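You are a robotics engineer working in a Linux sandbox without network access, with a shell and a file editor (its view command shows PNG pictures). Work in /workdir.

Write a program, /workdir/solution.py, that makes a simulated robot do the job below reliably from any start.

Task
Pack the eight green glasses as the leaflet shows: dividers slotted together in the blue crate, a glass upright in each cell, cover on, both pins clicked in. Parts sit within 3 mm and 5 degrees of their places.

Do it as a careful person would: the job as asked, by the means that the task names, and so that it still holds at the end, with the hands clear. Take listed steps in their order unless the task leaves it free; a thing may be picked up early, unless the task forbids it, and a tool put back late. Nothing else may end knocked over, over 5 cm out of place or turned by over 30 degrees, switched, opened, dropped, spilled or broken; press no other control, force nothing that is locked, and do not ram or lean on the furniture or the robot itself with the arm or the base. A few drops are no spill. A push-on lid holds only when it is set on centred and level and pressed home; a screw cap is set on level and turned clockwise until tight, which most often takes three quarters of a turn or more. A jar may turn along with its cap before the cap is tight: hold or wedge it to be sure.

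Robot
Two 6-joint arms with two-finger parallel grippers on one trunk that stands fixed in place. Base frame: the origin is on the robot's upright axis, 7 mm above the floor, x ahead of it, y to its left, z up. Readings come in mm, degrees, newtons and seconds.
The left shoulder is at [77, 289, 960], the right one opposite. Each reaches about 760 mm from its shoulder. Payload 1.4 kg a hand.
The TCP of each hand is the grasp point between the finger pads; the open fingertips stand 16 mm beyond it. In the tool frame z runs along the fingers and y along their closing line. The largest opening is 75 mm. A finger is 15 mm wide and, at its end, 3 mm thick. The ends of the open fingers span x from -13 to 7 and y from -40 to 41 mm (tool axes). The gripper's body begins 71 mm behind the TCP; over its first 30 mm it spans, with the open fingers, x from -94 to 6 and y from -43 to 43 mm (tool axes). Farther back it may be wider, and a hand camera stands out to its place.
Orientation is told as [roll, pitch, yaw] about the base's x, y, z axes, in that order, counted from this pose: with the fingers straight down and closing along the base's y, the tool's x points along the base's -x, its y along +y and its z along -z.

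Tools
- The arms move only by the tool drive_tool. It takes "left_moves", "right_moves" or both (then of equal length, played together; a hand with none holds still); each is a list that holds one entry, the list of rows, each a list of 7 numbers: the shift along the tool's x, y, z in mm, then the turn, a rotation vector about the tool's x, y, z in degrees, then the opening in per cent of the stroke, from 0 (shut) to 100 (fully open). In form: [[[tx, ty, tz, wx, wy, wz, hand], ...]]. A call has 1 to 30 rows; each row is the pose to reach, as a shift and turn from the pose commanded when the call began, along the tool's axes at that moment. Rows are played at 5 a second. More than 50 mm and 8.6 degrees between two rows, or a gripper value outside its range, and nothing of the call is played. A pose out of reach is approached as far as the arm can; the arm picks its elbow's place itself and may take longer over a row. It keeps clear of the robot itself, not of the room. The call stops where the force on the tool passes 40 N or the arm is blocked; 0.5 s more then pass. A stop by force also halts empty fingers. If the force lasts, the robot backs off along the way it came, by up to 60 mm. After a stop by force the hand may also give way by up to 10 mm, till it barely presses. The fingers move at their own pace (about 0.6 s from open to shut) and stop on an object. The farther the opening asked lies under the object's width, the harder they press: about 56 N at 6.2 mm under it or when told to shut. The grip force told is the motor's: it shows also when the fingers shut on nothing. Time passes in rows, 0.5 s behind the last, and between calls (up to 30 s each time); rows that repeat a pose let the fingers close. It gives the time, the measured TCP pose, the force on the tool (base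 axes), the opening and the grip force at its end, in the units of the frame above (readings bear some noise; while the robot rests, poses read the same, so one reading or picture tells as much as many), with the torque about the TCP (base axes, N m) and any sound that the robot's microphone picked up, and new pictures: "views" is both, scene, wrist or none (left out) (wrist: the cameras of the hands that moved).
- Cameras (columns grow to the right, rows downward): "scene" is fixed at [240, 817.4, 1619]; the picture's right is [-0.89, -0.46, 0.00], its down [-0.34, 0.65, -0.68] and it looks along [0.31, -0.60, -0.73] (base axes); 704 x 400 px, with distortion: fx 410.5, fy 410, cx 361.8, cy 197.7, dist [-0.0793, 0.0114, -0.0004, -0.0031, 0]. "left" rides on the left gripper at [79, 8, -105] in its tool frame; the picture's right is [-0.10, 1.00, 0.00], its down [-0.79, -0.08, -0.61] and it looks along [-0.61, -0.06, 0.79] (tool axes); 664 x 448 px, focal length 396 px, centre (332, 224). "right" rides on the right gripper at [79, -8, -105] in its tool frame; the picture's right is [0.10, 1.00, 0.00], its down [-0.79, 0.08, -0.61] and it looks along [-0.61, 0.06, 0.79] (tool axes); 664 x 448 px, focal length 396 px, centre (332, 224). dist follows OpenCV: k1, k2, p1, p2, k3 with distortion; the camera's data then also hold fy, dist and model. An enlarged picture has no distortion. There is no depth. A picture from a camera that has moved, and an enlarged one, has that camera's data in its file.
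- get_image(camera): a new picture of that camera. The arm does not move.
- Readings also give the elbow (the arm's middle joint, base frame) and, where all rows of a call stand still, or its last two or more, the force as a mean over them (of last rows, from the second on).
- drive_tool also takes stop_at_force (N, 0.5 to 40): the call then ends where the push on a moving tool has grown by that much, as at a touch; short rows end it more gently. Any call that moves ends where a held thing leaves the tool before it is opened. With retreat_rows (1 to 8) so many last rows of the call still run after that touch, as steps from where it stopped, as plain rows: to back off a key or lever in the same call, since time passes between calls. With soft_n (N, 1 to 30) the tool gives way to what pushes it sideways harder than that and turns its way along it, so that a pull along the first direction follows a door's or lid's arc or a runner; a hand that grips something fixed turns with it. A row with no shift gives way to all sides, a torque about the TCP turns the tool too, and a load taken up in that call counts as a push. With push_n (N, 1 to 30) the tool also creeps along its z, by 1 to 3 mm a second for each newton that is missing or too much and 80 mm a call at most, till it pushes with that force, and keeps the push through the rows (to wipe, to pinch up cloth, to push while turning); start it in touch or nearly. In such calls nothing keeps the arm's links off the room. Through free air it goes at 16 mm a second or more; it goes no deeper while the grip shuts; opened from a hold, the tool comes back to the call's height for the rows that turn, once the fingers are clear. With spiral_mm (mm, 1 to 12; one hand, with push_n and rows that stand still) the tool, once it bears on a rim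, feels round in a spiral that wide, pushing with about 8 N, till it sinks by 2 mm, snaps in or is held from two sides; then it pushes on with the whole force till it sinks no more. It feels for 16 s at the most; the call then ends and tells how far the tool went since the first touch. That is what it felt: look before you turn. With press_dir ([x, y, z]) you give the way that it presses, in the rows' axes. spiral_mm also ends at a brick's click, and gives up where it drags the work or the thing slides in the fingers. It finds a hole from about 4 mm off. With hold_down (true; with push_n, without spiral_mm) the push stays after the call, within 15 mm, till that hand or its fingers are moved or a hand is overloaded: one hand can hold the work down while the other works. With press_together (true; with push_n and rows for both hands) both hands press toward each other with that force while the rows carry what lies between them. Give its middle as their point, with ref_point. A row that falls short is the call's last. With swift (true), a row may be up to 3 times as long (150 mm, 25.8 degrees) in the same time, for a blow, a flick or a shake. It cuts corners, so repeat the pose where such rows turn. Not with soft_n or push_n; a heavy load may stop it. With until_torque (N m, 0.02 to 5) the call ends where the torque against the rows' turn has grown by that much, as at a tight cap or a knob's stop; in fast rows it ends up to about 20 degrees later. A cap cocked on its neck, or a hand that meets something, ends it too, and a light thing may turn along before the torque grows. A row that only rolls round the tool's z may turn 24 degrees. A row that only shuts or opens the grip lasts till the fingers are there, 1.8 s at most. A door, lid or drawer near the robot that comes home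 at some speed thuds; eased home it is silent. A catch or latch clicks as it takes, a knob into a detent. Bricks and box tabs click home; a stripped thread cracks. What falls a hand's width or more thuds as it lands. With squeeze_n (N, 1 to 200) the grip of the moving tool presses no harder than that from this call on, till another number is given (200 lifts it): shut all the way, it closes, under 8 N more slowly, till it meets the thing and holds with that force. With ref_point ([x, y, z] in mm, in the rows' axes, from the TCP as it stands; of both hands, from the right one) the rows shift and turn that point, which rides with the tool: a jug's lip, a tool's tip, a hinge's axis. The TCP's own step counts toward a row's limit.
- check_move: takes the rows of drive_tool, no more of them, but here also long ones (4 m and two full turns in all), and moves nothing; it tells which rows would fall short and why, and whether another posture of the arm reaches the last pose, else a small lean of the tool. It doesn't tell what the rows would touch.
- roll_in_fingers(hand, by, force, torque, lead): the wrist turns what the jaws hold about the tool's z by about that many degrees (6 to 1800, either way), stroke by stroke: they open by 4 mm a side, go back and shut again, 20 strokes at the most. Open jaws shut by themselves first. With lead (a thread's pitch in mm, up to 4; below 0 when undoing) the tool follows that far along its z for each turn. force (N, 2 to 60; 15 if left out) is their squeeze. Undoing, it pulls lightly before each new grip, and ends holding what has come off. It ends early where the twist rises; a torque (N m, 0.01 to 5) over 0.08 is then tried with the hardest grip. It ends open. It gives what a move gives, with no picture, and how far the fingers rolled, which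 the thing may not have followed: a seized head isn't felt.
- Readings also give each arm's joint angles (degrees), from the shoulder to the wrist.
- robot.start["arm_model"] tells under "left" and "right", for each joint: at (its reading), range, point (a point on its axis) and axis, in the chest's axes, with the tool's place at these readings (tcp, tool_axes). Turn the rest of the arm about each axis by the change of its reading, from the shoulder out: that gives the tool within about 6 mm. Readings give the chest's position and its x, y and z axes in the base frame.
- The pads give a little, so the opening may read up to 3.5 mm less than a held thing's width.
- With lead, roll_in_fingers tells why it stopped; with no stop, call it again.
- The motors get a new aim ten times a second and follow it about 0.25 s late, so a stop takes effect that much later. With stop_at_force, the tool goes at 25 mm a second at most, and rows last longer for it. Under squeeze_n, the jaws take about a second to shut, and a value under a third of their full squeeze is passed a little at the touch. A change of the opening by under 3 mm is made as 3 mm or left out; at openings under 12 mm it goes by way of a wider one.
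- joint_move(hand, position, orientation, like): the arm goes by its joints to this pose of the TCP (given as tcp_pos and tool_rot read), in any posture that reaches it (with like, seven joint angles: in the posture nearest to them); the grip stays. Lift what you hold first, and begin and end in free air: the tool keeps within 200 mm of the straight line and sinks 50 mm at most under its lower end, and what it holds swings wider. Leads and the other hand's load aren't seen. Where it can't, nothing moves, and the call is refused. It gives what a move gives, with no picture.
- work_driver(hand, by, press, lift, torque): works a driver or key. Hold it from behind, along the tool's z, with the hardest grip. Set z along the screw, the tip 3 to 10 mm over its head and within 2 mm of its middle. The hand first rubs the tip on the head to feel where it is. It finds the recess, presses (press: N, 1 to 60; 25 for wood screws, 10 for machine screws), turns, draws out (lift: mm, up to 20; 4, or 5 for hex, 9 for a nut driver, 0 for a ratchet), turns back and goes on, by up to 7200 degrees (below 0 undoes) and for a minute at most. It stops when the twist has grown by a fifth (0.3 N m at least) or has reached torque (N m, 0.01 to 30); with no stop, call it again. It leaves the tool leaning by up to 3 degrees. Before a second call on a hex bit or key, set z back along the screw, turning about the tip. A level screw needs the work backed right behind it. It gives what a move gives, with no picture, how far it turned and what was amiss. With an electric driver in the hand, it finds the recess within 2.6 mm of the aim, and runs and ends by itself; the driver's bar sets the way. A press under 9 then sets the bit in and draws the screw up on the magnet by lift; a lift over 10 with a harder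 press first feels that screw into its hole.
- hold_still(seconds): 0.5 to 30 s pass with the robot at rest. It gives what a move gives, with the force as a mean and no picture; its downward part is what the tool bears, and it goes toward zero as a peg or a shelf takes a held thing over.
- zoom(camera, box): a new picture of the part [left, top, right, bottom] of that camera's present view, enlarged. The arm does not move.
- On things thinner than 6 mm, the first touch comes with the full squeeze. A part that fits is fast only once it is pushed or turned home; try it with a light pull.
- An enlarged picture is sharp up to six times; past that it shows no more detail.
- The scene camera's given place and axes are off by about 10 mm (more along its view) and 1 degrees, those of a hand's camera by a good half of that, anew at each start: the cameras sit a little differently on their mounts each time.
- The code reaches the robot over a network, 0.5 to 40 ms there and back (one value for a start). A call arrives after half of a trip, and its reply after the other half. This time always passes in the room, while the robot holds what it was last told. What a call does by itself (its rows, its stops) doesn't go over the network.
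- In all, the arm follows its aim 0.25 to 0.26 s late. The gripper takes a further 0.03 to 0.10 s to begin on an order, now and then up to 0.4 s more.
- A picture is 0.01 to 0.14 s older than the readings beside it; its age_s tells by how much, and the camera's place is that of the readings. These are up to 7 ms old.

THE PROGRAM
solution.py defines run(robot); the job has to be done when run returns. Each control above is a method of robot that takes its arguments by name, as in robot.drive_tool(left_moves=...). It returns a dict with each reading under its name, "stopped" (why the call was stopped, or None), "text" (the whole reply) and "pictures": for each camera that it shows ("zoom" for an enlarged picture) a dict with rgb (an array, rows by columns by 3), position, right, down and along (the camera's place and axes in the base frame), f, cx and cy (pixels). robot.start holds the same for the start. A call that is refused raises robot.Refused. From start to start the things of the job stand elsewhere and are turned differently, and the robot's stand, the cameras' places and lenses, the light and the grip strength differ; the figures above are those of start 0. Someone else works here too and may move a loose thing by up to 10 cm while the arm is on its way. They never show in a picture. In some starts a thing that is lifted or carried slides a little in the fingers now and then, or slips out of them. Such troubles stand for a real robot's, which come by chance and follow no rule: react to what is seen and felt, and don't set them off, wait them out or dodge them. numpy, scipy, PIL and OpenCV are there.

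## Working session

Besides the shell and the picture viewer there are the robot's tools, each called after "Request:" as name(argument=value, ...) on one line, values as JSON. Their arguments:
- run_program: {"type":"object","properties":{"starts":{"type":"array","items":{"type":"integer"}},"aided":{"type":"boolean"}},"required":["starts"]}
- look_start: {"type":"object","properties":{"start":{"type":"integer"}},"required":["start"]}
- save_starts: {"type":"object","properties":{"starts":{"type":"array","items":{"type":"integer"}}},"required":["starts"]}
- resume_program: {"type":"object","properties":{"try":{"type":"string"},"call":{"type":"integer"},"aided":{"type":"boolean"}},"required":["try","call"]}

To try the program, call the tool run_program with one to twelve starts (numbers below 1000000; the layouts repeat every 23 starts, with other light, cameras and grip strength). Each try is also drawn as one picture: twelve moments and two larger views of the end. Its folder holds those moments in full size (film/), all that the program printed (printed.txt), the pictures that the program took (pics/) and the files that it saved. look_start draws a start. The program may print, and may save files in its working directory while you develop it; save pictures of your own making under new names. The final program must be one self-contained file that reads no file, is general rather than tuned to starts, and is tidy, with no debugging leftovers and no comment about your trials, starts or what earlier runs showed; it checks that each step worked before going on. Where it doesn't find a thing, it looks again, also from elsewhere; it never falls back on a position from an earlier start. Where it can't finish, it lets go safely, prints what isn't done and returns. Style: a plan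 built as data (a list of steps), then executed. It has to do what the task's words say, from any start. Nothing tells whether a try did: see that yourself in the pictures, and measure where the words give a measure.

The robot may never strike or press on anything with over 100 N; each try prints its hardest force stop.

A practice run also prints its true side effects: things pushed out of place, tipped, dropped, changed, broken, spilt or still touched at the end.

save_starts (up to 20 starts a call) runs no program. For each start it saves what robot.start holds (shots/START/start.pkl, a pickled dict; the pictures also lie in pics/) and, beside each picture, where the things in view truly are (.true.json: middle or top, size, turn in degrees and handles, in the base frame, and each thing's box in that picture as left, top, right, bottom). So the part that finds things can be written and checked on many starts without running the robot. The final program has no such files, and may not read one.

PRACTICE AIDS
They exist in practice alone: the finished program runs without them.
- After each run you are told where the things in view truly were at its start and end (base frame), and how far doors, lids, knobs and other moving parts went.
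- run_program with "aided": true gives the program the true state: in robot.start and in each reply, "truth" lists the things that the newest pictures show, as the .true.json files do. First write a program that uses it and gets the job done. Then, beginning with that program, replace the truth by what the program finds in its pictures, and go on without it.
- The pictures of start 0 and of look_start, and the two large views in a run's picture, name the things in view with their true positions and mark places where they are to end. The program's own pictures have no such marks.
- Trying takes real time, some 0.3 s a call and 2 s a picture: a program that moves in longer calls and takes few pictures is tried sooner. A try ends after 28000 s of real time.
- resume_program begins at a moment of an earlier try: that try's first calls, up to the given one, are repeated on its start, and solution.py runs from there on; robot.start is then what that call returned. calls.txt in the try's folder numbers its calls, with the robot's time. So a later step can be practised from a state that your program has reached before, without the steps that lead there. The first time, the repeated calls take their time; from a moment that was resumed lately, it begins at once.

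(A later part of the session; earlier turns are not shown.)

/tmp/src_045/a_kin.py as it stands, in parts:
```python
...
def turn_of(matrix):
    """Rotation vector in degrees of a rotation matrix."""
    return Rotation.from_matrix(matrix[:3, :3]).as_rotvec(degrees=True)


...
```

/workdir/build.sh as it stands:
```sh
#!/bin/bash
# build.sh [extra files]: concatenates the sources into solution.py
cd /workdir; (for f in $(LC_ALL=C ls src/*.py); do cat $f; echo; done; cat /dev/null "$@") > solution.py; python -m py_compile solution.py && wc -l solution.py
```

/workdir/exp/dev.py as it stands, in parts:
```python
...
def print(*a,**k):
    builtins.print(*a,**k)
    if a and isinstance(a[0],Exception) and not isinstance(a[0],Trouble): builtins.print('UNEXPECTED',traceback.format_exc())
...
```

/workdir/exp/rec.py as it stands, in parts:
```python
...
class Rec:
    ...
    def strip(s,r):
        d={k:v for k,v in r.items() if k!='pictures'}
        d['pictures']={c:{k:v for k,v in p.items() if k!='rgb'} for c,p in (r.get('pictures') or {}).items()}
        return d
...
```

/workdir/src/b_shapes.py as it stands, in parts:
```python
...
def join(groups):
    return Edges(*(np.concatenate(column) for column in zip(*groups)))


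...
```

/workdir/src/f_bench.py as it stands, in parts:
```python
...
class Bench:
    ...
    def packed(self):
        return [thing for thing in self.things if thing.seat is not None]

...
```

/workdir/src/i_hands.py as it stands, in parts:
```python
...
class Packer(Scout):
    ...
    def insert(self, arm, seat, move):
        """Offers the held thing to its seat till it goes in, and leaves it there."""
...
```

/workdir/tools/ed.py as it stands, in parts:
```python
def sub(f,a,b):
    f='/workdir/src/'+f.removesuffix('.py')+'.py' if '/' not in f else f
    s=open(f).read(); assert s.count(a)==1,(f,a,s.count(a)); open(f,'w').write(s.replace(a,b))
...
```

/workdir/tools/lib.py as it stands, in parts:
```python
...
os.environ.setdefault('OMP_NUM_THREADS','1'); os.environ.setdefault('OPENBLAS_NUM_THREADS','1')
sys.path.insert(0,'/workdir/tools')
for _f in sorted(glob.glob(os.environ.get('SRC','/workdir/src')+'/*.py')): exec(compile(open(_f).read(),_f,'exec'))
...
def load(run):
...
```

```bash
cd /workdir && grep -n "radii\|turn_of" -A0 src/*.py; grep -n "def turn_of" -B3 -A6 src/a_kin.py; awk 'length>120{print FILENAME": "FNR": "length}' src/*.py
```

```text
src/a_kin.py:18:def turn_of(matrix):
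--
src/b_shapes.py:140:        self.radii = np.interp(self.levels, *self.profile.T)
15-    return cv2.Rodrigues(np.radians(np.asarray(vector, float)))[0]
16-
17-
18:def turn_of(matrix):
19-    """Rotation vector in degrees of a rotation matrix."""
20-    return Rotation.from_matrix(matrix[:3, :3]).as_rotvec(degrees=True)
21-
22-
23-def pose(place=(0, 0, 0), axes=None):
24-    frame = np.eye(4)
src/e_find.py: 96: 123
src/e_find.py: 117: 121
src/f_bench.py: 127: 123
src/f_bench.py: 160: 125
src/f_bench.py: 223: 126
src/g_choose.py: 39: 125
src/g_choose.py: 115: 121
src/h_scene.py: 4: 123
src/h_scene.py: 88: 127
src/h_scene.py: 116: 121
src/h_scene.py: 145: 123
src/h_scene.py: 221: 126
src/i_hands.py: 6: 123
src/i_hands.py: 239: 121
```

```bash
cd /workdir && sed -n 128,175p src/b_shapes.py; grep -n "Rotation" src/*.py
```

```text
        out = np.array([math.cos(angle), math.sin(angle), 0.0])
        found.append(line(out * low[1] + UP * low[0], out * high[1] + UP * high[0], -out, cue, step))
    return found


class Turned:
    """The silhouette of an opaque body with a (z, radius) profile."""

    def __init__(self, profile, cue):
        self.profile, self.cue = np.array(profile, float), cue
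        self.rings = join([circle(UP * z, r, -1, cue, int(r * 4)) for z, r in profile])
        self.levels = np.arange(profile[0][0], profile[-1][0] + 0.01, 0.5)
        self.radii = np.interp(self.levels, *self.profile.T)

    def __call__(self, eye):
        groups = [self.rings]
        for low, high in zip(self.profile[:-1], self.profile[1:]):
            groups += limbs(low, high, eye, self.cue, 1.5) if high[0] - low[0] > 1 else []
        edges = join(groups)
        depths = np.array([0.7, 1.5, 2.5, 4, 6, 8, 11, 14, 18, 22, 27, 32, 38])
        passed = edges.points[:, None] + unit(eye - edges.points)[:, None] * np.r_[depths, -depths][:, None]
        inside = np.hypot(passed[..., 0], passed[..., 1]) < np.interp(passed[..., 2], *self.profile.T, 0, 0) - 0.08
        return keep(edges, ~inside.any(1))


# The crate's frame is at the middle of its underside, x along its length.
CRATE_LENGTH, CRATE_BODY, CRATE_WIDTH = 165.5, 135.5, 67.3
INNER_LENGTH, INNER_WIDTH, LIP = 126.4, 58.4, 2.2
FLOOR, FLANGE_LOW, LEDGE, CRATE_TOP = 4.0, 24.2, 36.0, 46.0
HOLE, PITCH = 152.4, 64.0


def crate_shapes():
    flange = mirrored(join([
        line((CRATE_LENGTH, 0, LEDGE), (CRATE_LENGTH, CRATE_WIDTH - 2, LEDGE), UP, ANY),
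        line((CRATE_BODY + 2, CRATE_WIDTH, LEDGE), (CRATE_LENGTH - 2, CRATE_WIDTH, LEDGE), UP, ANY, 3),
        line((CRATE_LENGTH, 0, FLANGE_LOW), (CRATE_LENGTH, CRATE_WIDTH - 2, FLANGE_LOW), UP, ANY, 8),
        line((CRATE_BODY + 2, CRATE_WIDTH, FLANGE_LOW), (CRATE_LENGTH - 2, CRATE_WIDTH, FLANGE_LOW), UP, ANY, 6),
        line((CRATE_LENGTH, CRATE_WIDTH, FLANGE_LOW + 2), (CRATE_LENGTH, CRATE_WIDTH, LEDGE - 2), UP, ANY)]), 0, 1)
    holes = mirrored(circle(np.array([HOLE, 0, LEDGE]), 4.25, 1, BRIGHT, 12), 0)
    lip = mirrored(join([
        line((INNER_LENGTH, 8, CRATE_TOP), (INNER_LENGTH, INNER_WIDTH - 2, CRATE_TOP), (1, 0, 0), BRIGHT, 5),
        line((8, INNER_WIDTH, CRATE_TOP), (56, INNER_WIDTH, CRATE_TOP), (0, 1, 0), BRIGHT, 5),
        line((72, INNER_WIDTH, CRATE_TOP), (124, INNER_WIDTH, CRATE_TOP), (0, 1, 0), BRIGHT, 5),
        line((INNER_LENGTH + LIP, 0, CRATE_TOP), (INNER_LENGTH + LIP, 56, CRATE_TOP), (-1, 0, 0), BRIGHT, 10),
        line((0, INNER_WIDTH + LIP, CRATE_TOP), (124, INNER_WIDTH + LIP, CRATE_TOP), (0, -1, 0), BRIGHT, 10)]), 0, 1)
    floor = mirrored(join([
        line((INNER_LENGTH, 10, FLOOR), (INNER_LENGTH, INNER_WIDTH - 6, FLOOR), (-1, 0, 0), BRIGHT, 7),
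src/_head.py:14:from scipy.spatial.transform import Rotation
src/a_kin.py:14:    """Rotation matrix of a rotation vector in degrees."""
src/a_kin.py:19:    """Rotation vector in degrees of a rotation matrix."""
src/a_kin.py:20:    return Rotation.from_matrix(matrix[:3, :3]).as_rotvec(degrees=True)
src/a_kin.py:69:    return Rotation.from_euler('xyz', rpy, degrees=True).as_matrix() @ FINGERS_DOWN
src/a_kin.py:73:    return Rotation.from_matrix(frame[:3, :3] @ FINGERS_DOWN).as_euler('xyz', degrees=True)
src/f_bench.py:180:        aiming = pose(axes=Rotation.align_vectors([-UP], [sight])[0].as_matrix()) @ inverse(arm.mount)
src/f_bench.py:181:        base = pose(target, Rotation.align_vectors([unit(direction)], [UP])[0].as_matrix())
```

```bash
cd /workdir && cat tools/ed.py; cat > /tmp/e.py <<'EOF'
import sys; sys.path.insert(0,'/workdir/tools')
from ed import *
sub('a_kin','''def turn_of(matrix):
    """Rotation vector in degrees of a rotation matrix."""
    return Rotation.from_matrix(matrix[:3, :3]).as_rotvec(degrees=True)


''','')
sub('b_shapes','''        self.levels = np.arange(profile[0][0], profile[-1][0] + 0.01, 0.5)
        self.radii = np.interp(self.levels, *self.profile.T)
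''','')
EOF
grep -n "levels" src/*.py; grep -ln "turn_of" tools/*.py exp/dev.py
```

```text
def sub(f,a,b):
    f='/workdir/src/'+f.removesuffix('.py')+'.py' if '/' not in f else f
    s=open(f).read(); assert s.count(a)==1,(f,a,s.count(a)); open(f,'w').write(s.replace(a,b))
def between(f,a,z,b):
    f='/workdir/src/'+f.removesuffix('.py')+'.py' if '/' not in f else f
    s=open(f).read(); assert s.count(a)==1,(f,a,s.count(a)); i=s.index(a); j=s.index(z,i+1) if z else len(s); open(f,'w').write(s[:i]+b+s[j:])
src/b_shapes.py:139:        self.levels = np.arange(profile[0][0], profile[-1][0] + 0.01, 0.5)
src/b_shapes.py:140:        self.radii = np.interp(self.levels, *self.profile.T)
src/b_things.py:18:def ring(levels, count=8):
src/b_things.py:19:    return np.concatenate([circle(UP * z, radius, 1, ANY, count).points for z, radius in levels])
src/e_find.py:194:    levels, costs = np.argmin(costs, 0), np.min(costs, 0)
src/e_find.py:197:    return [pose(places[levels[pick]][pick]) @ turns[pick] for pick in picks]
tools/arm_id0.py
tools/reach2.py
```

```bash
cd /workdir && python3 /tmp/e.py && ./build.sh && rm -rf /tmp/src_048 && cp -r src /tmp/src_048 && tail -5 solution.py
```

```text
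2325 solution.py
        if not perform(packer, *step):
            perform(packer, Packer.clear_hands)
            print('Not done:', '; '.join(name for name, *_ in PLAN[number:]))
            return
```

Request:
run_program(starts=[20,21,22,27,30,31,32,34,35,36])

```text
start 20: the program ran to its end; ended at 1228 s after 959 calls; force stops 0; side effects: none; picture: runs/048_start20/film.png
truly, at the start (base frame, mm): blue glass crate middle [528.0, 39.0, 767.0], turned 166.0 degrees; long divider middle [511.0, 403.0, 772.0], turned 5.0 degrees; short divider middle [583.0, 450.0, 772.0], turned 5.0 degrees; short divider middle [433.0, 438.0, 772.0], turned 5.0 degrees; short divider middle [505.0, 486.0, 772.0], turned 5.0 degrees; green dessert glass middle [657.0, -174.0, 786.0], turned -33.0 degrees; green dessert glass middle [654.0, -271.0, 786.0], turned -83.0 degrees; green dessert glass middle [664.0, -350.0, 786.0], turned -83.0 degrees; green dessert glass middle [574.0, -201.0, 786.0], turned -142.0 degrees; green dessert glass middle [575.0, -280.0, 786.0], turned -83.0 degrees; green dessert glass middle [570.0, -385.0, 786.0], turned -99.0 degrees; green dessert glass middle [445.0, -187.0, 786.0], turned -123.0 degrees; green dessert glass middle [495.0, -290.0, 786.0], turned -83.0 degrees; clear crate cover middle [483.0, 269.0, 785.0], turned -170.0 degrees; red locking pin middle [433.0, -273.0, 762.0], turned -102.0 degrees; red locking pin middle [465.0, -374.0, 774.0], turned -83.0 degrees
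truly, at the end (base frame, mm): blue glass crate middle [509.0, 6.0, 767.0], turned 108.0 degrees; long divider middle [509.0, 6.0, 768.0], turned -72.0 degrees; short divider middle [490.0, 67.0, 768.0], turned 18.0 degrees; green dessert glass middle [549.0, -15.0, 782.0], turned -15.0 degrees; green dessert glass middle [508.0, 106.0, 782.0], turned -28.0 degrees; green dessert glass middle [529.0, 47.0, 782.0], turned -31.0 degrees; green dessert glass middle [568.0, -76.0, 782.0], turned -97.0 degrees; green dessert glass middle [471.0, 27.0, 782.0], turned -32.0 degrees; green dessert glass middle [452.0, 88.0, 782.0], turned -33.0 degrees; green dessert glass middle [511.0, -95.0, 782.0], turned -166.0 degrees; green dessert glass middle [490.0, -34.0, 782.0], turned -27.0 degrees; clear crate cover middle [509.0, 7.0, 813.0], turned 108.0 degrees; red locking pin middle [462.0, 152.0, 790.0], turned 89.0 degrees; red locking pin middle [556.0, -139.0, 791.0], turned -167.0 degrees

start 21: the program ran to its end; ended at 1116 s after 858 calls; force stops 0; side effects: none; picture: runs/048_start21/film.png
truly, at the start (base frame, mm): blue glass crate middle [425.0, 104.0, 764.0], turned -124.0 degrees; long divider middle [420.0, 491.0, 769.0], turned 0.0 degrees; short divider middle [495.0, 534.0, 769.0], turned 0.0 degrees; short divider middle [345.0, 533.0, 769.0], turned 0.0 degrees; short divider middle [420.0, 575.0, 769.0], turned 0.0 degrees; green dessert glass middle [518.0, -131.0, 782.0], turned 1.0 degrees; green dessert glass middle [530.0, -220.0, 782.0], turned -92.0 degrees; green dessert glass middle [528.0, -300.0, 782.0], turned -92.0 degrees; green dessert glass middle [452.0, -138.0, 782.0], turned -92.0 degrees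; green dessert glass middle [450.0, -218.0, 782.0], turned -92.0 degrees; green dessert glass middle [448.0, -298.0, 782.0], turned -92.0 degrees; green dessert glass middle [338.0, -142.0, 782.0], turned -151.0 degrees; green dessert glass middle [349.0, -228.0, 782.0], turned 90.0 degrees; clear crate cover middle [439.0, 376.0, 782.0], turned 1.0 degrees; red locking pin middle [388.0, -296.0, 771.0], turned -92.0 degrees; red locking pin middle [310.0, -310.0, 758.0], turned -125.0 degrees
truly, at the end (base frame, mm): blue glass crate middle [426.0, 104.0, 764.0], turned -125.0 degrees; long divider middle [426.0, 104.0, 765.0], turned -124.0 degrees; short divider middle [462.0, 156.0, 765.0], turned -35.0 degrees; short divider middle [426.0, 104.0, 765.0], turned -35.0 degrees; green dessert glass middle [419.0, 147.0, 778.0], turned 6.0 degrees; green dessert glass middle [470.0, 112.0, 778.0], turned -103.0 degrees; green dessert glass middle [432.0, 60.0, 778.0], turned -77.0 degrees; green dessert glass middle [506.0, 165.0, 778.0], turned -114.0 degrees; green dessert glass middle [383.0, 95.0, 778.0], turned -92.0 degrees; green dessert glass middle [396.0, 9.0, 778.0], turned -76.0 degrees; green dessert glass middle [456.0, 200.0, 778.0], turned -84.0 degrees; green dessert glass middle [346.0, 42.0, 778.0], turned 80.0 degrees; clear crate cover middle [427.0, 104.0, 810.0], turned -125.0 degrees; red locking pin middle [339.0, -22.0, 786.0], turned -35.0 degrees; red locking pin middle [512.0, 229.0, 786.0], turned 60.0 degrees; divider board middle [420.0, 461.0, 751.0], turned -90.0 degrees
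the right arm was stopped: stopped in row 6 (right hand): the held thing left the tool; the commanded pose is now the measured one

start 22: the program ran to its end; ended at 1373 s after 1044 calls; force stops 0; side effects: none; picture: runs/048_start22/film.png
truly, at the start (base frame, mm): blue glass crate middle [503.0, 66.0, 770.0], turned 85.0 degrees; long divider middle [461.0, 441.0, 775.0], turned 8.0 degrees; short divider middle [529.0, 493.0, 775.0], turned 8.0 degrees; short divider middle [381.0, 471.0, 775.0], turned 8.0 degrees; short divider middle [449.0, 524.0, 775.0], turned 8.0 degrees; green dessert glass middle [638.0, -170.0, 788.0], turned -159.0 degrees; green dessert glass middle [643.0, -240.0, 788.0], turned -83.0 degrees; green dessert glass middle [710.0, -336.0, 785.0], turned -119.0 degrees; green dessert glass middle [554.0, -170.0, 788.0], turned -83.0 degrees; green dessert glass middle [563.0, -250.0, 788.0], turned -83.0 degrees; green dessert glass middle [573.0, -338.0, 788.0], turned -159.0 degrees; green dessert glass middle [441.0, -178.0, 788.0], turned -173.0 degrees; green dessert glass middle [495.0, -235.0, 788.0], turned 179.0 degrees; clear crate cover middle [476.0, 346.0, 788.0], turned 8.0 degrees; red locking pin middle [361.0, -306.0, 757.0], turned -1.0 degrees; red locking pin middle [421.0, -231.0, 765.0], turned -167.0 degrees
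truly, at the end (base frame, mm): blue glass crate middle [503.0, 67.0, 770.0], turned 85.0 degrees; long divider middle [503.0, 67.0, 771.0], turned -95.0 degrees; short divider middle [498.0, 3.0, 771.0], turned -5.0 degrees; short divider middle [509.0, 131.0, 771.0], turned -5.0 degrees; short divider middle [503.0, 67.0, 771.0], turned -5.0 degrees; green dessert glass middle [535.0, 96.0, 784.0], turned -143.0 degrees; green dessert glass middle [476.0, 101.0, 784.0], turned -43.0 degrees; green dessert glass middle [481.0, 165.0, 784.0], turned -82.0 degrees; green dessert glass middle [471.0, 37.0, 784.0], turned -68.0 degrees; green dessert glass middle [524.0, -32.0, 784.0], turned -60.0 degrees; green dessert glass middle [531.0, 32.0, 784.0], turned -113.0 degrees; green dessert glass middle [541.0, 159.0, 784.0], turned -159.0 degrees; green dessert glass middle [465.0, -26.0, 784.0], turned -153.0 degrees; clear crate cover middle [503.0, 67.0, 816.0], turned -95.0 degrees; red locking pin middle [490.0, -85.0, 794.0], turned -177.0 degrees; red locking pin middle [516.0, 219.0, 792.0], turned 104.0 degrees
the left arm was stopped: stopped in row 6 (left hand): the held thing left the tool; the commanded pose is now the measured one

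start 27: the program ran to its end; ended at 989 s after 730 calls; force stops 0; side effects: none; picture: runs/048_start27/film.png
truly, at the start (base frame, mm): blue glass crate middle [397.0, 205.0, 762.0], turned 55.0 degrees; long divider middle [308.0, 545.0, 767.0], turned 14.0 degrees; short divider middle [370.0, 605.0, 767.0], turned 14.0 degrees; short divider middle [225.0, 568.0, 767.0], turned 14.0 degrees; short divider middle [287.0, 627.0, 767.0], turned 14.0 degrees; green dessert glass middle [562.0, -17.0, 780.0], turned -76.0 degrees; green dessert glass middle [582.0, -95.0, 780.0], turned -76.0 degrees; green dessert glass middle [632.0, -188.0, 780.0], turned 104.0 degrees; green dessert glass middle [482.0, 15.0, 777.0], turned -3.0 degrees; green dessert glass middle [504.0, -115.0, 780.0], turned -76.0 degrees; green dessert glass middle [524.0, -192.0, 780.0], turned -76.0 degrees; green dessert glass middle [327.0, -90.0, 776.0], turned -179.0 degrees; green dessert glass middle [385.0, -152.0, 780.0], turned -79.0 degrees; clear crate cover middle [332.0, 452.0, 779.0], turned 14.0 degrees; red locking pin middle [466.0, -207.0, 769.0], turned -76.0 degrees; red locking pin middle [405.0, -69.0, 756.0], turned 91.0 degrees
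truly, at the end (base frame, mm): blue glass crate middle [397.0, 205.0, 762.0], turned 55.0 degrees; long divider middle [397.0, 205.0, 763.0], turned 55.0 degrees; short divider middle [397.0, 205.0, 763.0], turned -35.0 degrees; short divider middle [434.0, 257.0, 763.0], turned -35.0 degrees; short divider middle [361.0, 152.0, 763.0], turned -35.0 degrees; green dessert glass middle [476.0, 267.0, 776.0], turned -44.0 degrees; green dessert glass middle [355.0, 196.0, 776.0], turned -8.0 degrees; green dessert glass middle [403.0, 161.0, 776.0], turned -177.0 degrees; green dessert glass middle [392.0, 249.0, 776.0], turned 7.0 degrees; green dessert glass middle [367.0, 109.0, 776.0], turned -93.0 degrees; green dessert glass middle [318.0, 143.0, 776.0], turned 21.0 degrees; green dessert glass middle [427.0, 301.0, 776.0], turned -116.0 degrees; green dessert glass middle [441.0, 214.0, 776.0], turned -23.0 degrees; clear crate cover middle [398.0, 205.0, 807.0], turned 55.0 degrees; red locking pin middle [310.0, 80.0, 784.0], turned -36.0 degrees; red locking pin middle [484.0, 330.0, 784.0], turned 73.0 degrees
the glass is not between the fingers

start 30: the program ran to its end; ended at 954 s after 697 calls; force stops 0; side effects: none; picture: runs/048_start30/film.png
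truly, at the start (base frame, mm): blue glass crate middle [469.0, 109.0, 769.0], turned 6.0 degrees; long divider middle [420.0, 432.0, 774.0], turned 5.0 degrees; short divider middle [491.0, 481.0, 774.0], turned 5.0 degrees; short divider middle [342.0, 467.0, 774.0], turned 5.0 degrees; short divider middle [413.0, 516.0, 774.0], turned 5.0 degrees; green dessert glass middle [569.0, -84.0, 779.0], turned 140.0 degrees; green dessert glass middle [595.0, -243.0, 787.0], turned -78.0 degrees; green dessert glass middle [650.0, -317.0, 787.0], turned 155.0 degrees; green dessert glass middle [451.0, -81.0, 779.0], turned 82.0 degrees; green dessert glass middle [524.0, -229.0, 787.0], turned 13.0 degrees; green dessert glass middle [508.0, -336.0, 787.0], turned 175.0 degrees; green dessert glass middle [422.0, -197.0, 787.0], turned -78.0 degrees; green dessert glass middle [439.0, -276.0, 787.0], turned -78.0 degrees; clear crate cover middle [429.0, 336.0, 786.0], turned 5.0 degrees; red locking pin middle [363.0, -235.0, 763.0], turned 115.0 degrees; red locking pin middle [444.0, -325.0, 763.0], turned 17.0 degrees
truly, at the end (base frame, mm): blue glass crate middle [339.0, 72.0, 769.0], turned -92.0 degrees; long divider middle [339.0, 72.0, 770.0], turned -92.0 degrees; short divider middle [340.0, 136.0, 770.0], turned -2.0 degrees; short divider middle [337.0, 8.0, 770.0], turned -2.0 degrees; short divider middle [338.0, 72.0, 770.0], turned -2.0 degrees; green dessert glass middle [311.0, 168.0, 783.0], turned 167.0 degrees; green dessert glass middle [370.0, 102.0, 783.0], turned -44.0 degrees; green dessert glass middle [371.0, 166.0, 783.0], turned -165.0 degrees; green dessert glass middle [309.0, 104.0, 783.0], turned 92.0 degrees; green dessert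 glass middle [308.0, 41.0, 783.0], turned 139.0 degrees; green dessert glass middle [368.0, 39.0, 783.0], turned -145.0 degrees; green dessert glass middle [366.0, -25.0, 783.0], turned -129.0 degrees; green dessert glass middle [305.0, -23.0, 783.0], turned -51.0 degrees; clear crate cover middle [338.0, 73.0, 814.0], turned -92.0 degrees; red locking pin middle [344.0, 225.0, 791.0], turned 96.0 degrees; red locking pin middle [334.0, -80.0, 791.0], turned -72.0 degrees

start 31: the program ran to its end; ended at 1086 s after 789 calls; force stops 0; side effects: none; picture: runs/048_start31/film.png
truly, at the start (base frame, mm): blue glass crate middle [398.0, 163.0, 758.0], turned 7.0 degrees; long divider middle [318.0, 538.0, 763.0], turned 11.0 degrees; short divider middle [383.0, 594.0, 763.0], turned 11.0 degrees; short divider middle [236.0, 565.0, 763.0], turned 11.0 degrees; short divider middle [302.0, 621.0, 763.0], turned 11.0 degrees; green dessert glass middle [554.0, -34.0, 776.0], turned -75.0 degrees; green dessert glass middle [574.0, -111.0, 776.0], turned -75.0 degrees; green dessert glass middle [563.0, -222.0, 776.0], turned 131.0 degrees; green dessert glass middle [476.0, -54.0, 776.0], turned -75.0 degrees; green dessert glass middle [497.0, -131.0, 776.0], turned -75.0 degrees; green dessert glass middle [427.0, -146.0, 776.0], turned -39.0 degrees; green dessert glass middle [399.0, -74.0, 776.0], turned -75.0 degrees; green dessert glass middle [333.0, -150.0, 773.0], turned -106.0 degrees; clear crate cover middle [337.0, 444.0, 775.0], turned 11.0 degrees; red locking pin middle [496.0, -237.0, 752.0], turned -58.0 degrees; red locking pin middle [323.0, -80.0, 751.0], turned -140.0 degrees
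truly, at the end (base frame, mm): blue glass crate middle [373.0, 163.0, 758.0], turned -84.0 degrees; long divider middle [372.0, 163.0, 759.0], turned -84.0 degrees; short divider middle [366.0, 226.0, 759.0], turned 5.0 degrees; green dessert glass middle [405.0, 132.0, 772.0], turned -47.0 degrees; green dessert glass middle [411.0, 69.0, 772.0], turned 170.0 degrees; green dessert glass middle [400.0, 198.0, 772.0], turned -72.0 degrees; green dessert glass middle [345.0, 127.0, 772.0], turned -49.0 degrees; green dessert glass middle [352.0, 64.0, 772.0], turned -11.0 degrees; green dessert glass middle [393.0, 261.0, 772.0], turned 15.0 degrees; green dessert glass middle [334.0, 255.0, 772.0], turned -5.0 degrees; clear crate cover middle [372.0, 163.0, 803.0], turned -84.0 degrees; red locking pin middle [387.0, 11.0, 781.0], turned -83.0 degrees; red locking pin middle [358.0, 314.0, 780.0], turned 86.0 degrees; divider board middle [324.0, 509.0, 745.0], turned -79.0 degrees

start 32: the program ran to its end; ended at 1029 s after 779 calls; force stops 0; side effects: none; picture: runs/048_start32/film.png
truly, at the start (base frame, mm): blue glass crate middle [417.0, -93.0, 764.0], turned -143.0 degrees; long divider middle [504.0, 255.0, 769.0], turned -14.0 degrees; short divider middle [587.0, 278.0, 769.0], turned -14.0 degrees; short divider middle [441.0, 314.0, 769.0], turned -14.0 degrees; short divider middle [524.0, 337.0, 769.0], turned -14.0 degrees; green dessert glass middle [480.0, -365.0, 782.0], turned -106.0 degrees; green dessert glass middle [458.0, -442.0, 782.0], turned -106.0 degrees; green dessert glass middle [436.0, -519.0, 782.0], turned -106.0 degrees; green dessert glass middle [352.0, -334.0, 782.0], turned -34.0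 degrees; green dessert glass middle [381.0, -420.0, 782.0], turned -106.0 degrees; green dessert glass middle [376.0, -490.0, 782.0], turned -103.0 degrees; green dessert glass middle [234.0, -397.0, 782.0], turned 160.0 degrees; green dessert glass middle [298.0, -444.0, 782.0], turned -179.0 degrees; clear crate cover middle [481.0, 162.0, 782.0], turned -14.0 degrees; red locking pin middle [155.0, -497.0, 751.0], turned -154.0 degrees; red locking pin middle [285.0, -320.0, 759.0], turned 0.0 degrees
truly, at the end (base frame, mm): blue glass crate middle [390.0, -81.0, 764.0], turned -102.0 degrees; long divider middle [390.0, -81.0, 765.0], turned -102.0 degrees; short divider middle [376.0, -143.0, 765.0], turned -12.0 degrees; short divider middle [403.0, -18.0, 765.0], turned -13.0 degrees; short divider middle [389.0, -81.0, 765.0], turned -13.0 degrees; green dessert glass middle [341.0, -168.0, 778.0], turned -67.0 degrees; green dessert glass middle [411.0, -118.0, 778.0], turned -48.0 degrees; green dessert glass middle [382.0, 19.0, 778.0], turned -46.0 degrees; green dessert glass middle [399.0, -181.0, 778.0], turned -75.0 degrees; green dessert glass middle [426.0, -57.0, 778.0], turned -60.0 degrees; green dessert glass middle [368.0, -43.0, 778.0], turned -31.0 degrees; green dessert glass middle [440.0, 6.0, 778.0], turned 7.0 degrees; green dessert glass middle [354.0, -105.0, 778.0], turned -155.0 degrees; clear crate cover middle [389.0, -81.0, 810.0], turned -102.0 degrees; red locking pin middle [357.0, -230.0, 786.0], turned -144.0 degrees; red locking pin middle [422.0, 68.0, 787.0], turned 69.0 degrees

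start 34: the program ran to its end; ended at 1135 s after 842 calls; force stops 0; side effects: none; picture: runs/048_start34/film.png
truly, at the start (base frame, mm): blue glass crate middle [513.0, 107.0, 770.0], turned 171.0 degrees; long divider middle [441.0, 444.0, 775.0], turned 16.0 degrees; short divider middle [501.0, 505.0, 775.0], turned 16.0 degrees; short divider middle [357.0, 463.0, 775.0], turned 16.0 degrees; short divider middle [417.0, 525.0, 775.0], turned 16.0 degrees; green dessert glass middle [597.0, -61.0, 780.0], turned -62.0 degrees; green dessert glass middle [683.0, -254.0, 788.0], turned -80.0 degrees; green dessert glass middle [727.0, -116.0, 785.0], turned -147.0 degrees; green dessert glass middle [594.0, -143.0, 788.0], turned -78.0 degrees; green dessert glass middle [611.0, -221.0, 788.0], turned -78.0 degrees; green dessert glass middle [457.0, -275.0, 786.0], turned 90.0 degrees; green dessert glass middle [456.0, -165.0, 788.0], turned 14.0 degrees; green dessert glass middle [533.0, -238.0, 788.0], turned -78.0 degrees; clear crate cover middle [468.0, 352.0, 787.0], turned 16.0 degrees; red locking pin middle [514.0, -143.0, 765.0], turned -23.0 degrees; red locking pin middle [469.0, -363.0, 757.0], turned -146.0 degrees
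truly, at the end (base frame, mm): blue glass crate middle [443.0, 61.0, 770.0], turned 102.0 degrees; long divider middle [443.0, 61.0, 771.0], turned -78.0 degrees; short divider middle [429.0, 123.0, 771.0], turned 12.0 degrees; short divider middle [456.0, -2.0, 771.0], turned 12.0 degrees; green dessert glass middle [394.0, 148.0, 784.0], turned -27.0 degrees; green dessert glass middle [466.0, 97.0, 784.0], turned -62.0 degrees; green dessert glass middle [451.0, 160.0, 784.0], turned -101.0 degrees; green dessert glass middle [407.0, 85.0, 784.0], turned -45.0 degrees; green dessert glass middle [479.0, 35.0, 784.0], turned -32.0 degrees; green dessert glass middle [493.0, -26.0, 784.0], turned 130.0 degrees; green dessert glass middle [434.0, -40.0, 784.0], turned 51.0 degrees; green dessert glass middle [420.0, 22.0, 784.0], turned -30.0 degrees; clear crate cover middle [444.0, 62.0, 815.0], turned -78.0 degrees; red locking pin middle [475.0, -88.0, 793.0], turned -87.0 degrees; red locking pin middle [411.0, 210.0, 792.0], turned -178.0 degrees; divider board middle [449.0, 415.0, 757.0], turned -74.0 degrees

start 35: the program ran to its end; ended at 986 s after 717 calls; force stops 0; side effects: none; picture: runs/048_start35/film.png
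truly, at the start (base frame, mm): blue glass crate middle [491.0, 45.0, 757.0], turned -96.0 degrees; long divider middle [516.0, 406.0, 762.0], turned -5.0 degrees; short divider middle [595.0, 441.0, 762.0], turned -5.0 degrees; short divider middle [445.0, 455.0, 762.0], turned -5.0 degrees; short divider middle [524.0, 490.0, 762.0], turned -5.0 degrees; green dessert glass middle [529.0, -191.0, 775.0], turned -40.0 degrees; green dessert glass middle [501.0, -287.0, 775.0], turned -97.0 degrees; green dessert glass middle [512.0, -366.0, 775.0], turned 43.0 degrees; green dessert glass middle [431.0, -197.0, 775.0], turned -97.0 degrees; green dessert glass middle [422.0, -277.0, 775.0], turned -97.0 degrees; green dessert glass middle [412.0, -356.0, 775.0], turned -97.0 degrees; green dessert glass middle [322.0, -149.0, 775.0], turned 35.0 degrees; green dessert glass middle [323.0, -286.0, 775.0], turned -62.0 degrees; clear crate cover middle [507.0, 311.0, 774.0], turned -5.0 degrees; red locking pin middle [352.0, -349.0, 764.0], turned -97.0 degrees; red locking pin middle [264.0, -354.0, 752.0], turned -115.0 degrees
truly, at the end (base frame, mm): blue glass crate middle [491.0, 45.0, 757.0], turned -96.0 degrees; long divider middle [491.0, 45.0, 758.0], turned -96.0 degrees; short divider middle [485.0, -18.0, 758.0], turned -6.0 degrees; short divider middle [498.0, 109.0, 758.0], turned -6.0 degrees; short divider middle [491.0, 45.0, 758.0], turned -6.0 degrees; green dessert glass middle [524.0, 74.0, 771.0], turned -21.0 degrees; green dessert glass middle [471.0, 144.0, 771.0], turned -67.0 degrees; green dessert glass middle [465.0, 80.0, 771.0], turned 77.0 degrees; green dessert glass middle [517.0, 11.0, 771.0], turned -86.0 degrees; green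 dessert glass middle [512.0, -54.0, 771.0], turned -75.0 degrees; green dessert glass middle [458.0, 16.0, 771.0], turned -58.0 degrees; green dessert glass middle [531.0, 138.0, 771.0], turned 48.0 degrees; green dessert glass middle [452.0, -47.0, 771.0], turned -61.0 degrees; clear crate cover middle [491.0, 46.0, 802.0], turned -96.0 degrees; red locking pin middle [476.0, -106.0, 780.0], turned -176.0 degrees; red locking pin middle [506.0, 198.0, 780.0], turned 80.0 degrees

start 36: the program ran to its end; ended at 1046 s after 762 calls; force stops 0; side effects: none; picture: runs/048_start36/film.png
truly, at the start (base frame, mm): blue glass crate middle [484.0, 236.0, 763.0], turned 149.0 degrees; long divider middle [420.0, 583.0, 768.0], turned 15.0 degrees; short divider middle [482.0, 643.0, 768.0], turned 15.0 degrees; short divider middle [336.0, 605.0, 768.0], turned 15.0 degrees; short divider middle [398.0, 665.0, 768.0], turned 15.0 degrees; green dessert glass middle [596.0, 2.0, 782.0], turned -79.0 degrees; green dessert glass middle [632.0, -68.0, 782.0], turned 55.0 degrees; green dessert glass middle [627.0, -155.0, 782.0], turned -79.0 degrees; green dessert glass middle [526.0, 10.0, 782.0], turned 27.0 degrees; green dessert glass middle [551.0, -87.0, 782.0], turned 21.0 degrees; green dessert glass middle [549.0, -171.0, 782.0], turned -79.0 degrees; green dessert glass middle [410.0, 1.0, 782.0], turned 38.0 degrees; green dessert glass middle [433.0, -93.0, 782.0], turned -170.0 degrees; clear crate cover middle [444.0, 490.0, 781.0], turned 15.0 degrees; red locking pin middle [395.0, -195.0, 752.0], turned 130.0 degrees; red locking pin middle [431.0, -194.0, 770.0], turned -79.0 degrees
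truly, at the end (base frame, mm): blue glass crate middle [392.0, 211.0, 763.0], turned 102.0 degrees; long divider middle [393.0, 211.0, 764.0], turned -78.0 degrees; short divider middle [406.0, 148.0, 764.0], turned 12.0 degrees; short divider middle [378.0, 273.0, 764.0], turned 12.0 degrees; green dessert glass middle [415.0, 249.0, 778.0], turned -46.0 degrees; green dessert glass middle [428.0, 186.0, 778.0], turned 82.0 degrees; green dessert glass middle [444.0, 125.0, 778.0], turned -42.0 degrees; green dessert glass middle [356.0, 236.0, 778.0], turned 71.0 degrees; green dessert glass middle [370.0, 174.0, 778.0], turned 52.0 degrees; green dessert glass middle [384.0, 111.0, 778.0], turned -44.0 degrees; green dessert glass middle [341.0, 299.0, 778.0], turned 126.0 degrees; green dessert glass middle [402.0, 311.0, 778.0], turned -151.0 degrees; clear crate cover middle [393.0, 211.0, 809.0], turned -78.0 degrees; red locking pin middle [424.0, 62.0, 786.0], turned -57.0 degrees; red locking pin middle [360.0, 359.0, 786.0], turned -47.0 degrees; divider board middle [427.0, 554.0, 750.0], turned -75.0 degrees
the pin is not where it was
```

```bash
cd /workdir && cat > tools/judge.py <<'EOF'
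# stdin lines: start | crate x y z yaw | kind letter followed by x y z triples ...
import sys,numpy as np
SE={'L':[(0,0,1)],'S':[(x,0,1) for x in(-64,0,64)],'G':[(x,y,14.3) for x in(-96,-32,32,96) for y in(-30,30)],'C':[(0,0,45.5)],'P':[(-152.4,0,22.5),(152.4,0,22.5)]}
for l in sys.stdin:
    if not l.strip(): continue
    p=l.split('|'); c=np.array(p[1].split(),float); items=[(q.split()[0],np.array(q.split()[1:],float).reshape(-1,3)) for q in p[2:]]
    def miss(yaw):
        a=np.radians(yaw); R=np.array([[np.cos(a),np.sin(a),0],[-np.sin(a),np.cos(a),0],[0,0,1]]); out={}
        for k,P in items:
            D=np.linalg.norm(((P-c[:3])@R.T)[:,None]-np.array(SE[k])[None],axis=2); assert len(set(D.argmin(1)))==len(P); out[k]=D.min(1)
        return out
    # the crate's turn is told in whole degrees: the pins fix the fraction
    yaw=min(c[3]+np.linspace(-.5,.5,21),key=lambda y:(miss(y).get('P',np.array([abs(y-c[3])]))**2).sum())
    print(p[0],' '.join('%s(%d) %.1f'%(k,len(v),v.max()) for k,v in miss(yaw).items()),' glasses',np.round(np.sort(miss(yaw)['G']),1))
EOF
python3 tools/judge.py <<'EOF'
20|509 6 767 108|L 509 6 768|S 490 67 768|G 549 -15 782 508 106 782 529 47 782 568 -76 782 471 27 782 452 88 782 511 -95 782 490 -34 782|C 509 7 813|P 462 152 790 556 -139 791
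21|426 104 764 -125|L 426 104 765|S 462 156 765 426 104 765|G 419 147 778 470 112 778 432 60 778 506 165 778 383 95 778 396 9 778 456 200 778 346 42 778|C 427 104 810|P 339 -22 786 512 229 786
22|503 67 770 85|L 503 67 771|S 498 3 771 509 131 771 503 67 771|G 535 96 784 476 101 784 481 165 784 471 37 784 524 -32 784 531 32 784 541 159 784 465 -26 784|C 503 67 816|P 490 -85 794 516 219 792
27|397 205 762 55|L 397 205 763|S 397 205 763 434 257 763 361 152 763|G 476 267 776 355 196 776 403 161 776 392 249 776 367 109 776 318 143 776 427 301 776 441 214 776|C 398 205 807|P 310 80 784 484 330 784
30|339 72 769 -92|L 339 72 770|S 340 136 770 337 8 770 338 72 770|G 311 168 783 370 102 783 371 166 783 309 104 783 308 41 783 368 39 783 366 -25 783 305 -23 783|C 338 73 814|P 344 225 791 334 -80 791
31|373 163 758 -84|L 372 163 759|S 366 226 759|G 405 132 772 411 69 772 400 198 772 345 127 772 352 64 772 393 261 772 334 255 772|C 372 163 803|P 387 11 781 358 314 780
32|390 -81 764 -102|L 390 -81 765|S 376 -143 765 403 -18 765 389 -81 765|G 341 -168 778 411 -118 778 382 19 778 399 -181 778 426 -57 778 368 -43 778 440 6 778 354 -105 778|C 389 -81 810|P 357 -230 786 422 68 787
34|443 61 770 102|L 443 61 771|S 429 123 771 456 -2 771|G 394 148 784 466 97 784 451 160 784 407 85 784 479 35 784 493 -26 784 434 -40 784 420 22 784|C 444 62 815|P 475 -88 793 411 210 792
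35|491 45 757 -96|L 491 45 758|S 485 -18 758 498 109 758 491 45 758|G 524 74 771 471 144 771 465 80 771 517 11 771 512 -54 771 458 16 771 531 138 771 452 -47 771|C 491 46 802|P 476 -106 780 506 198 780
36|392 211 763 102|L 393 211 764|S 406 148 764 378 273 764|G 415 249 778 428 186 778 444 125 778 356 236 778 370 174 778 384 111 778 341 299 778 402 311 778|C 393 211 809|P 424 62 786 360 359 786
EOF
for d in runs/048_*; do echo $d $(grep -c snap $d/calls.txt) "$(cat $d/printed.txt | tr '\n' ';' | cut -c1-200)"; done; head -5 runs/048_start20/calls.txt; ls runs/048_start20
```

```text
20 L(1) 0.0 S(1) 0.7 G(8) 2.0 C(1) 1.1 P(2) 1.5  glasses [0.8 0.8 0.9 1.2 1.3 1.3 1.8 2. ]
21 L(1) 0.0 S(2) 0.8 G(8) 1.8 C(1) 1.1 P(2) 0.9  glasses [0.4 0.4 0.7 0.8 0.9 1.1 1.3 1.8]
22 L(1) 0.0 S(3) 0.6 G(8) 1.1 C(1) 0.5 P(2) 1.5  glasses [0.3 0.5 0.6 0.8 1.  1.1 1.1 1.1]
27 L(1) 0.0 S(3) 0.7 G(8) 1.5 C(1) 1.1 P(2) 0.5  glasses [0.4 0.4 0.7 0.7 0.7 1.  1.1 1.5]
30 L(1) 0.0 S(3) 1.1 G(8) 1.6 C(1) 1.5 P(2) 0.8  glasses [0.3 0.3 0.4 0.9 1.  1.5 1.5 1.6]
31 L(1) 1.0 S(1) 1.1 G(7) 2.2 C(1) 1.1 P(2) 0.9  glasses [0.5 0.7 0.7 0.8 1.7 1.8 2.2]
32 L(1) 0.0 S(3) 1.0 G(8) 1.7 C(1) 1.1 P(2) 0.7  glasses [0.4 0.6 0.7 0.9 0.9 0.9 0.9 1.7]
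34 L(1) 0.0 S(2) 0.8 G(8) 1.7 C(1) 1.5 P(2) 0.5  glasses [0.8 0.8 0.9 1.  1.  1.5 1.6 1.7]
35 L(1) 0.0 S(3) 0.8 G(8) 1.1 C(1) 1.1 P(2) 1.4  glasses [0.3 0.3 0.7 0.7 0.8 0.8 0.9 1.1]
36 L(1) 1.0 S(2) 0.8 G(8) 3.0 C(1) 1.1 P(2) 1.1  glasses [0.7 0.7 0.9 1.1 1.1 1.3 1.7 3. ]
runs/048_start20 0 
runs/048_start21 0 the right arm was stopped: stopped in row 6 (right hand): the held thing left the tool; the commanded pose is now the measured one;
runs/048_start22 0 the left arm was stopped: stopped in row 6 (left hand): the held thing left the tool; the commanded pose is now the measured one;
runs/048_start27 0 the glass is not between the fingers;
runs/048_start30 0 
runs/048_start31 0 
runs/048_start32 0 
runs/048_start34 0 
runs/048_start35 0 
runs/048_start36 0 the pin is not where it was;
1 0.8 s joint_move
2 3.9 s drive_tool
3 4.6 s joint_move
4 7.8 s drive_tool
5 11.3 s drive_tool
calls.txt
film
film.png
pics
printed.txt
solution.py
```

View /workdir/runs/048_start22/film.png

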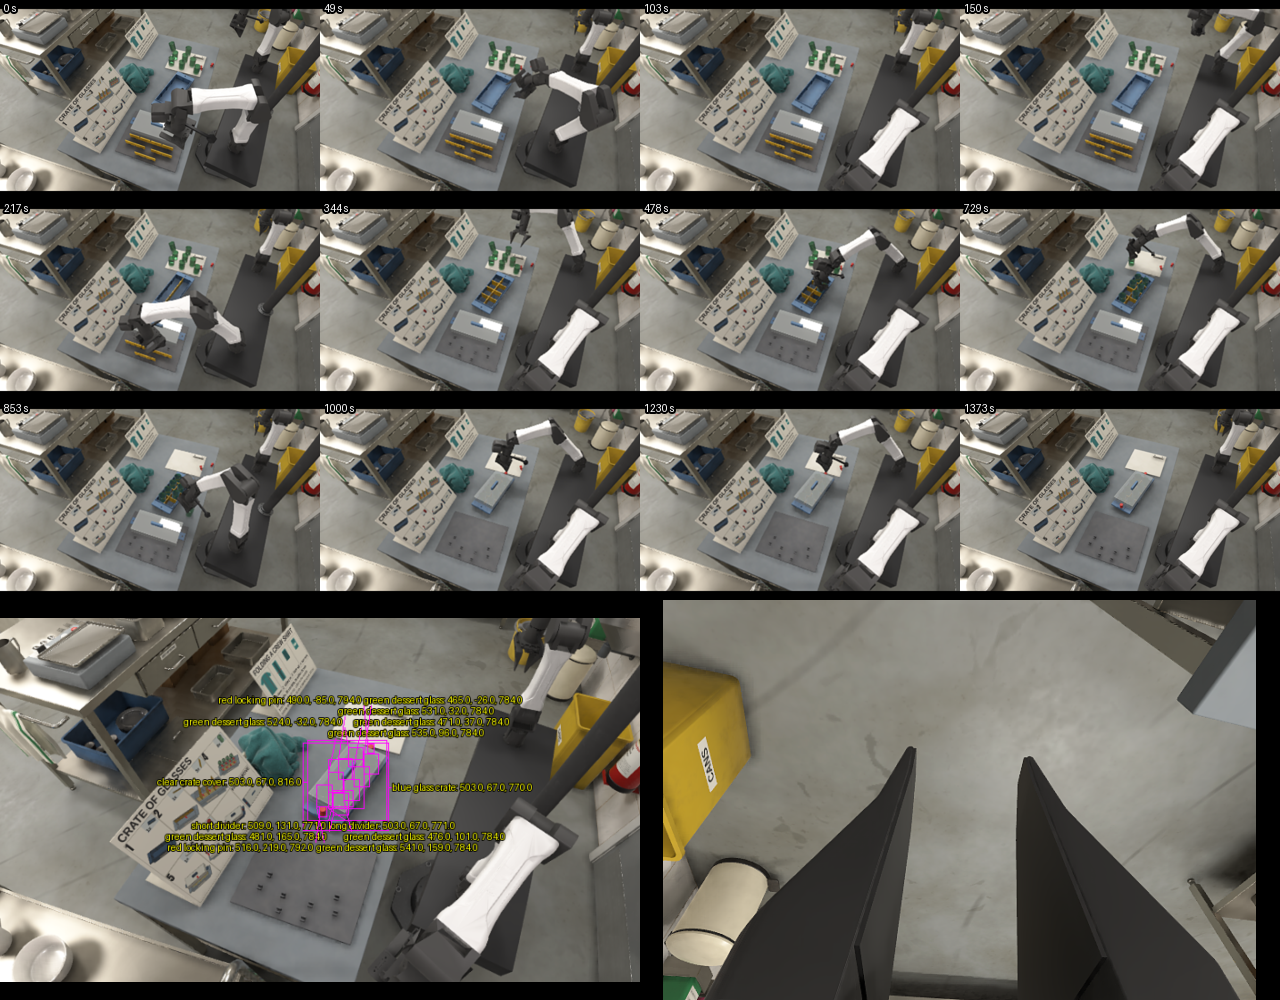

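```bash
cd /workdir && ls runs/048_start31/pics | head -4; ls runs/048_start31/pics | wc -l; ls runs/048_start31/film; cat > tools/packed.py <<'EOF'
# contact sheet: for each try of a batch, the program's picture with the most green next to blue (the packed crate before the cover)
import sys,glob,cv2,numpy as np
out=[]
for d in sorted(glob.glob('runs/%s_start*'%sys.argv[1])):
    if sys.argv[2:] and d.split('start')[1] not in sys.argv[2:]: continue
    best=None
    for f in sorted(glob.glob(d+'/pics/*.png')):
        im=cv2.imread(f); h,s,v=cv2.split(cv2.cvtColor(cv2.blur(im,(3,3)),cv2.COLOR_BGR2HSV))
        near=lambda m,k:cv2.dilate(cv2.erode(np.uint8(m),np.ones((2,2))),np.ones((k,k)))>0
        o=(h>10)&(h<28)&(s>150); g=(h>45)&(h<88)&(s>90)&(v>25)&near(o,41)&near((h>98)&(h<118)&(s>80),121)
        edge=g[:3].sum()+g[-3:].sum()+g[:,:3].sum()+g[:,-3:].sum()
        sc=g.sum()/(o.sum()+g.sum()*.3+3000)
        if best is None or sc>best[0]: best=sc,f,im
    im=best[2]; cv2.putText(im,best[1][5:],(5,20),0,.6,(0,255,255),2); out.append(cv2.resize(im,(498,336),interpolation=cv2.INTER_AREA))
while len(out)%3: out.append(out[0]*0)
cv2.imwrite('view/packed.png',np.vstack([np.hstack(out[i:i+3]) for i in range(0,len(out),3)]))
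EOF
python3 tools/packed.py 048 20 21 31 34 36
```

```text
000_left.json
000_left.png
000_right.json
000_right.png
464
00_0s.png
01_51s.png
02_79s.png
03_122s.png
04_196s.png
05_273s.png
06_344s.png
07_474s.png
08_655s.png
09_854s.png
10_950s.png
11_1086s.png
```

View /workdir/view/packed.png

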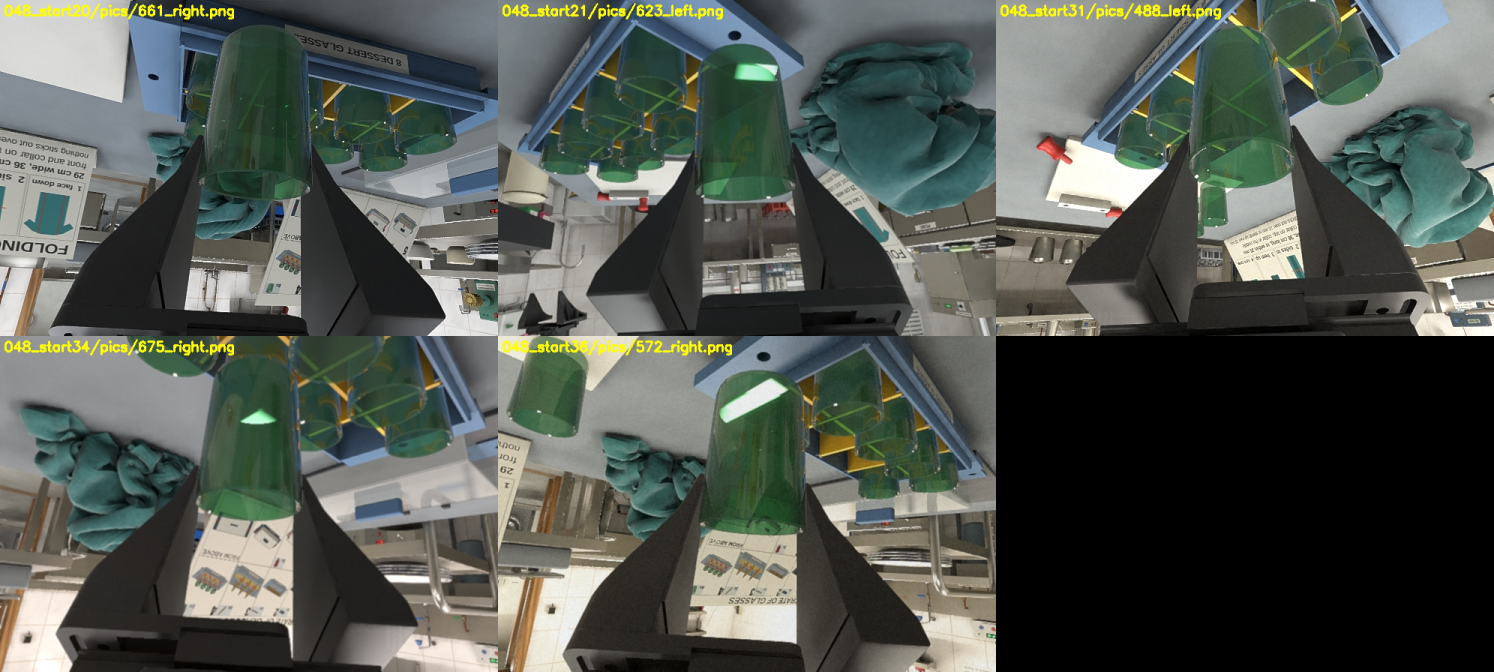

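```bash
cd /workdir && cat runs/048_start31/pics/488_left.json | head -c 600; echo; cat > tools/packed.py <<'EOF'
# packed.py BATCH start:x,y,z,yaw ... : the program's clearest view of the packed crate before the cover
import sys,glob,cv2,json,numpy as np
out=[]
for a in sys.argv[2:]:
    st,c=a.split(':'); c=np.array(c.split(','),float); y=np.radians(c[3]); best=None
    P=np.array([(x*np.cos(y)-v*np.sin(y),x*np.sin(y)+v*np.cos(y),40) for x in(-96,-32,32,96) for v in(-30,30)])+c[:3]
    for f in sorted(glob.glob('runs/%s_start%s/pics/*.png'%(sys.argv[1],st))):
        j=json.load(open(f[:-3]+'json')); q=(P-j['position'])@np.array([j['right'],j['down'],j['along']]).T
        if 'scene' in f or q[:,2].min()<110: continue
        u=np.int32(q[:,:2]/q[:,2:]*j['f']+[j['cx'],j['cy']])
        if u.min()<15 or u[:,0].max()>650 or u[:,1].max()>430: continue
        im=cv2.imread(f); h,s,v=cv2.cvtColor(cv2.blur(im,(15,15)),cv2.COLOR_BGR2HSV)[u[:,1],u[:,0]].T
        sc=((h>40)&(h<92)&(s>70)).sum()-j['along'][2]*.9+min(q[:,2].min(),220)/100
        if best is None or sc>best[0]: best=sc,f,im
    im=best[2]; cv2.putText(im,best[1][5:],(5,20),0,.6,(0,255,255),2); out.append(cv2.resize(im,(498,336),interpolation=cv2.INTER_AREA))
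while len(out)%3: out.append(out[0]*0)
cv2.imwrite('view/packed.png',np.vstack([np.hstack(out[i:i+3]) for i in range(0,len(out),3)]))
EOF
python3 tools/packed.py 048 20:509,6,767,108 21:426,104,764,-125 31:373,163,758,-84 34:443,61,770,102 36:392,211,763,102
```

```text
{"position": [213.3, 299.4, 951.3], "right": [0.6497, 0.7548, 0.0906], "down": [0.2985, -0.3629, 0.8827], "along": [0.6991, -0.5465, -0.4612], "f": 396.5, "cx": 332.0, "cy": 224.0, "age_s": 0.048}
```

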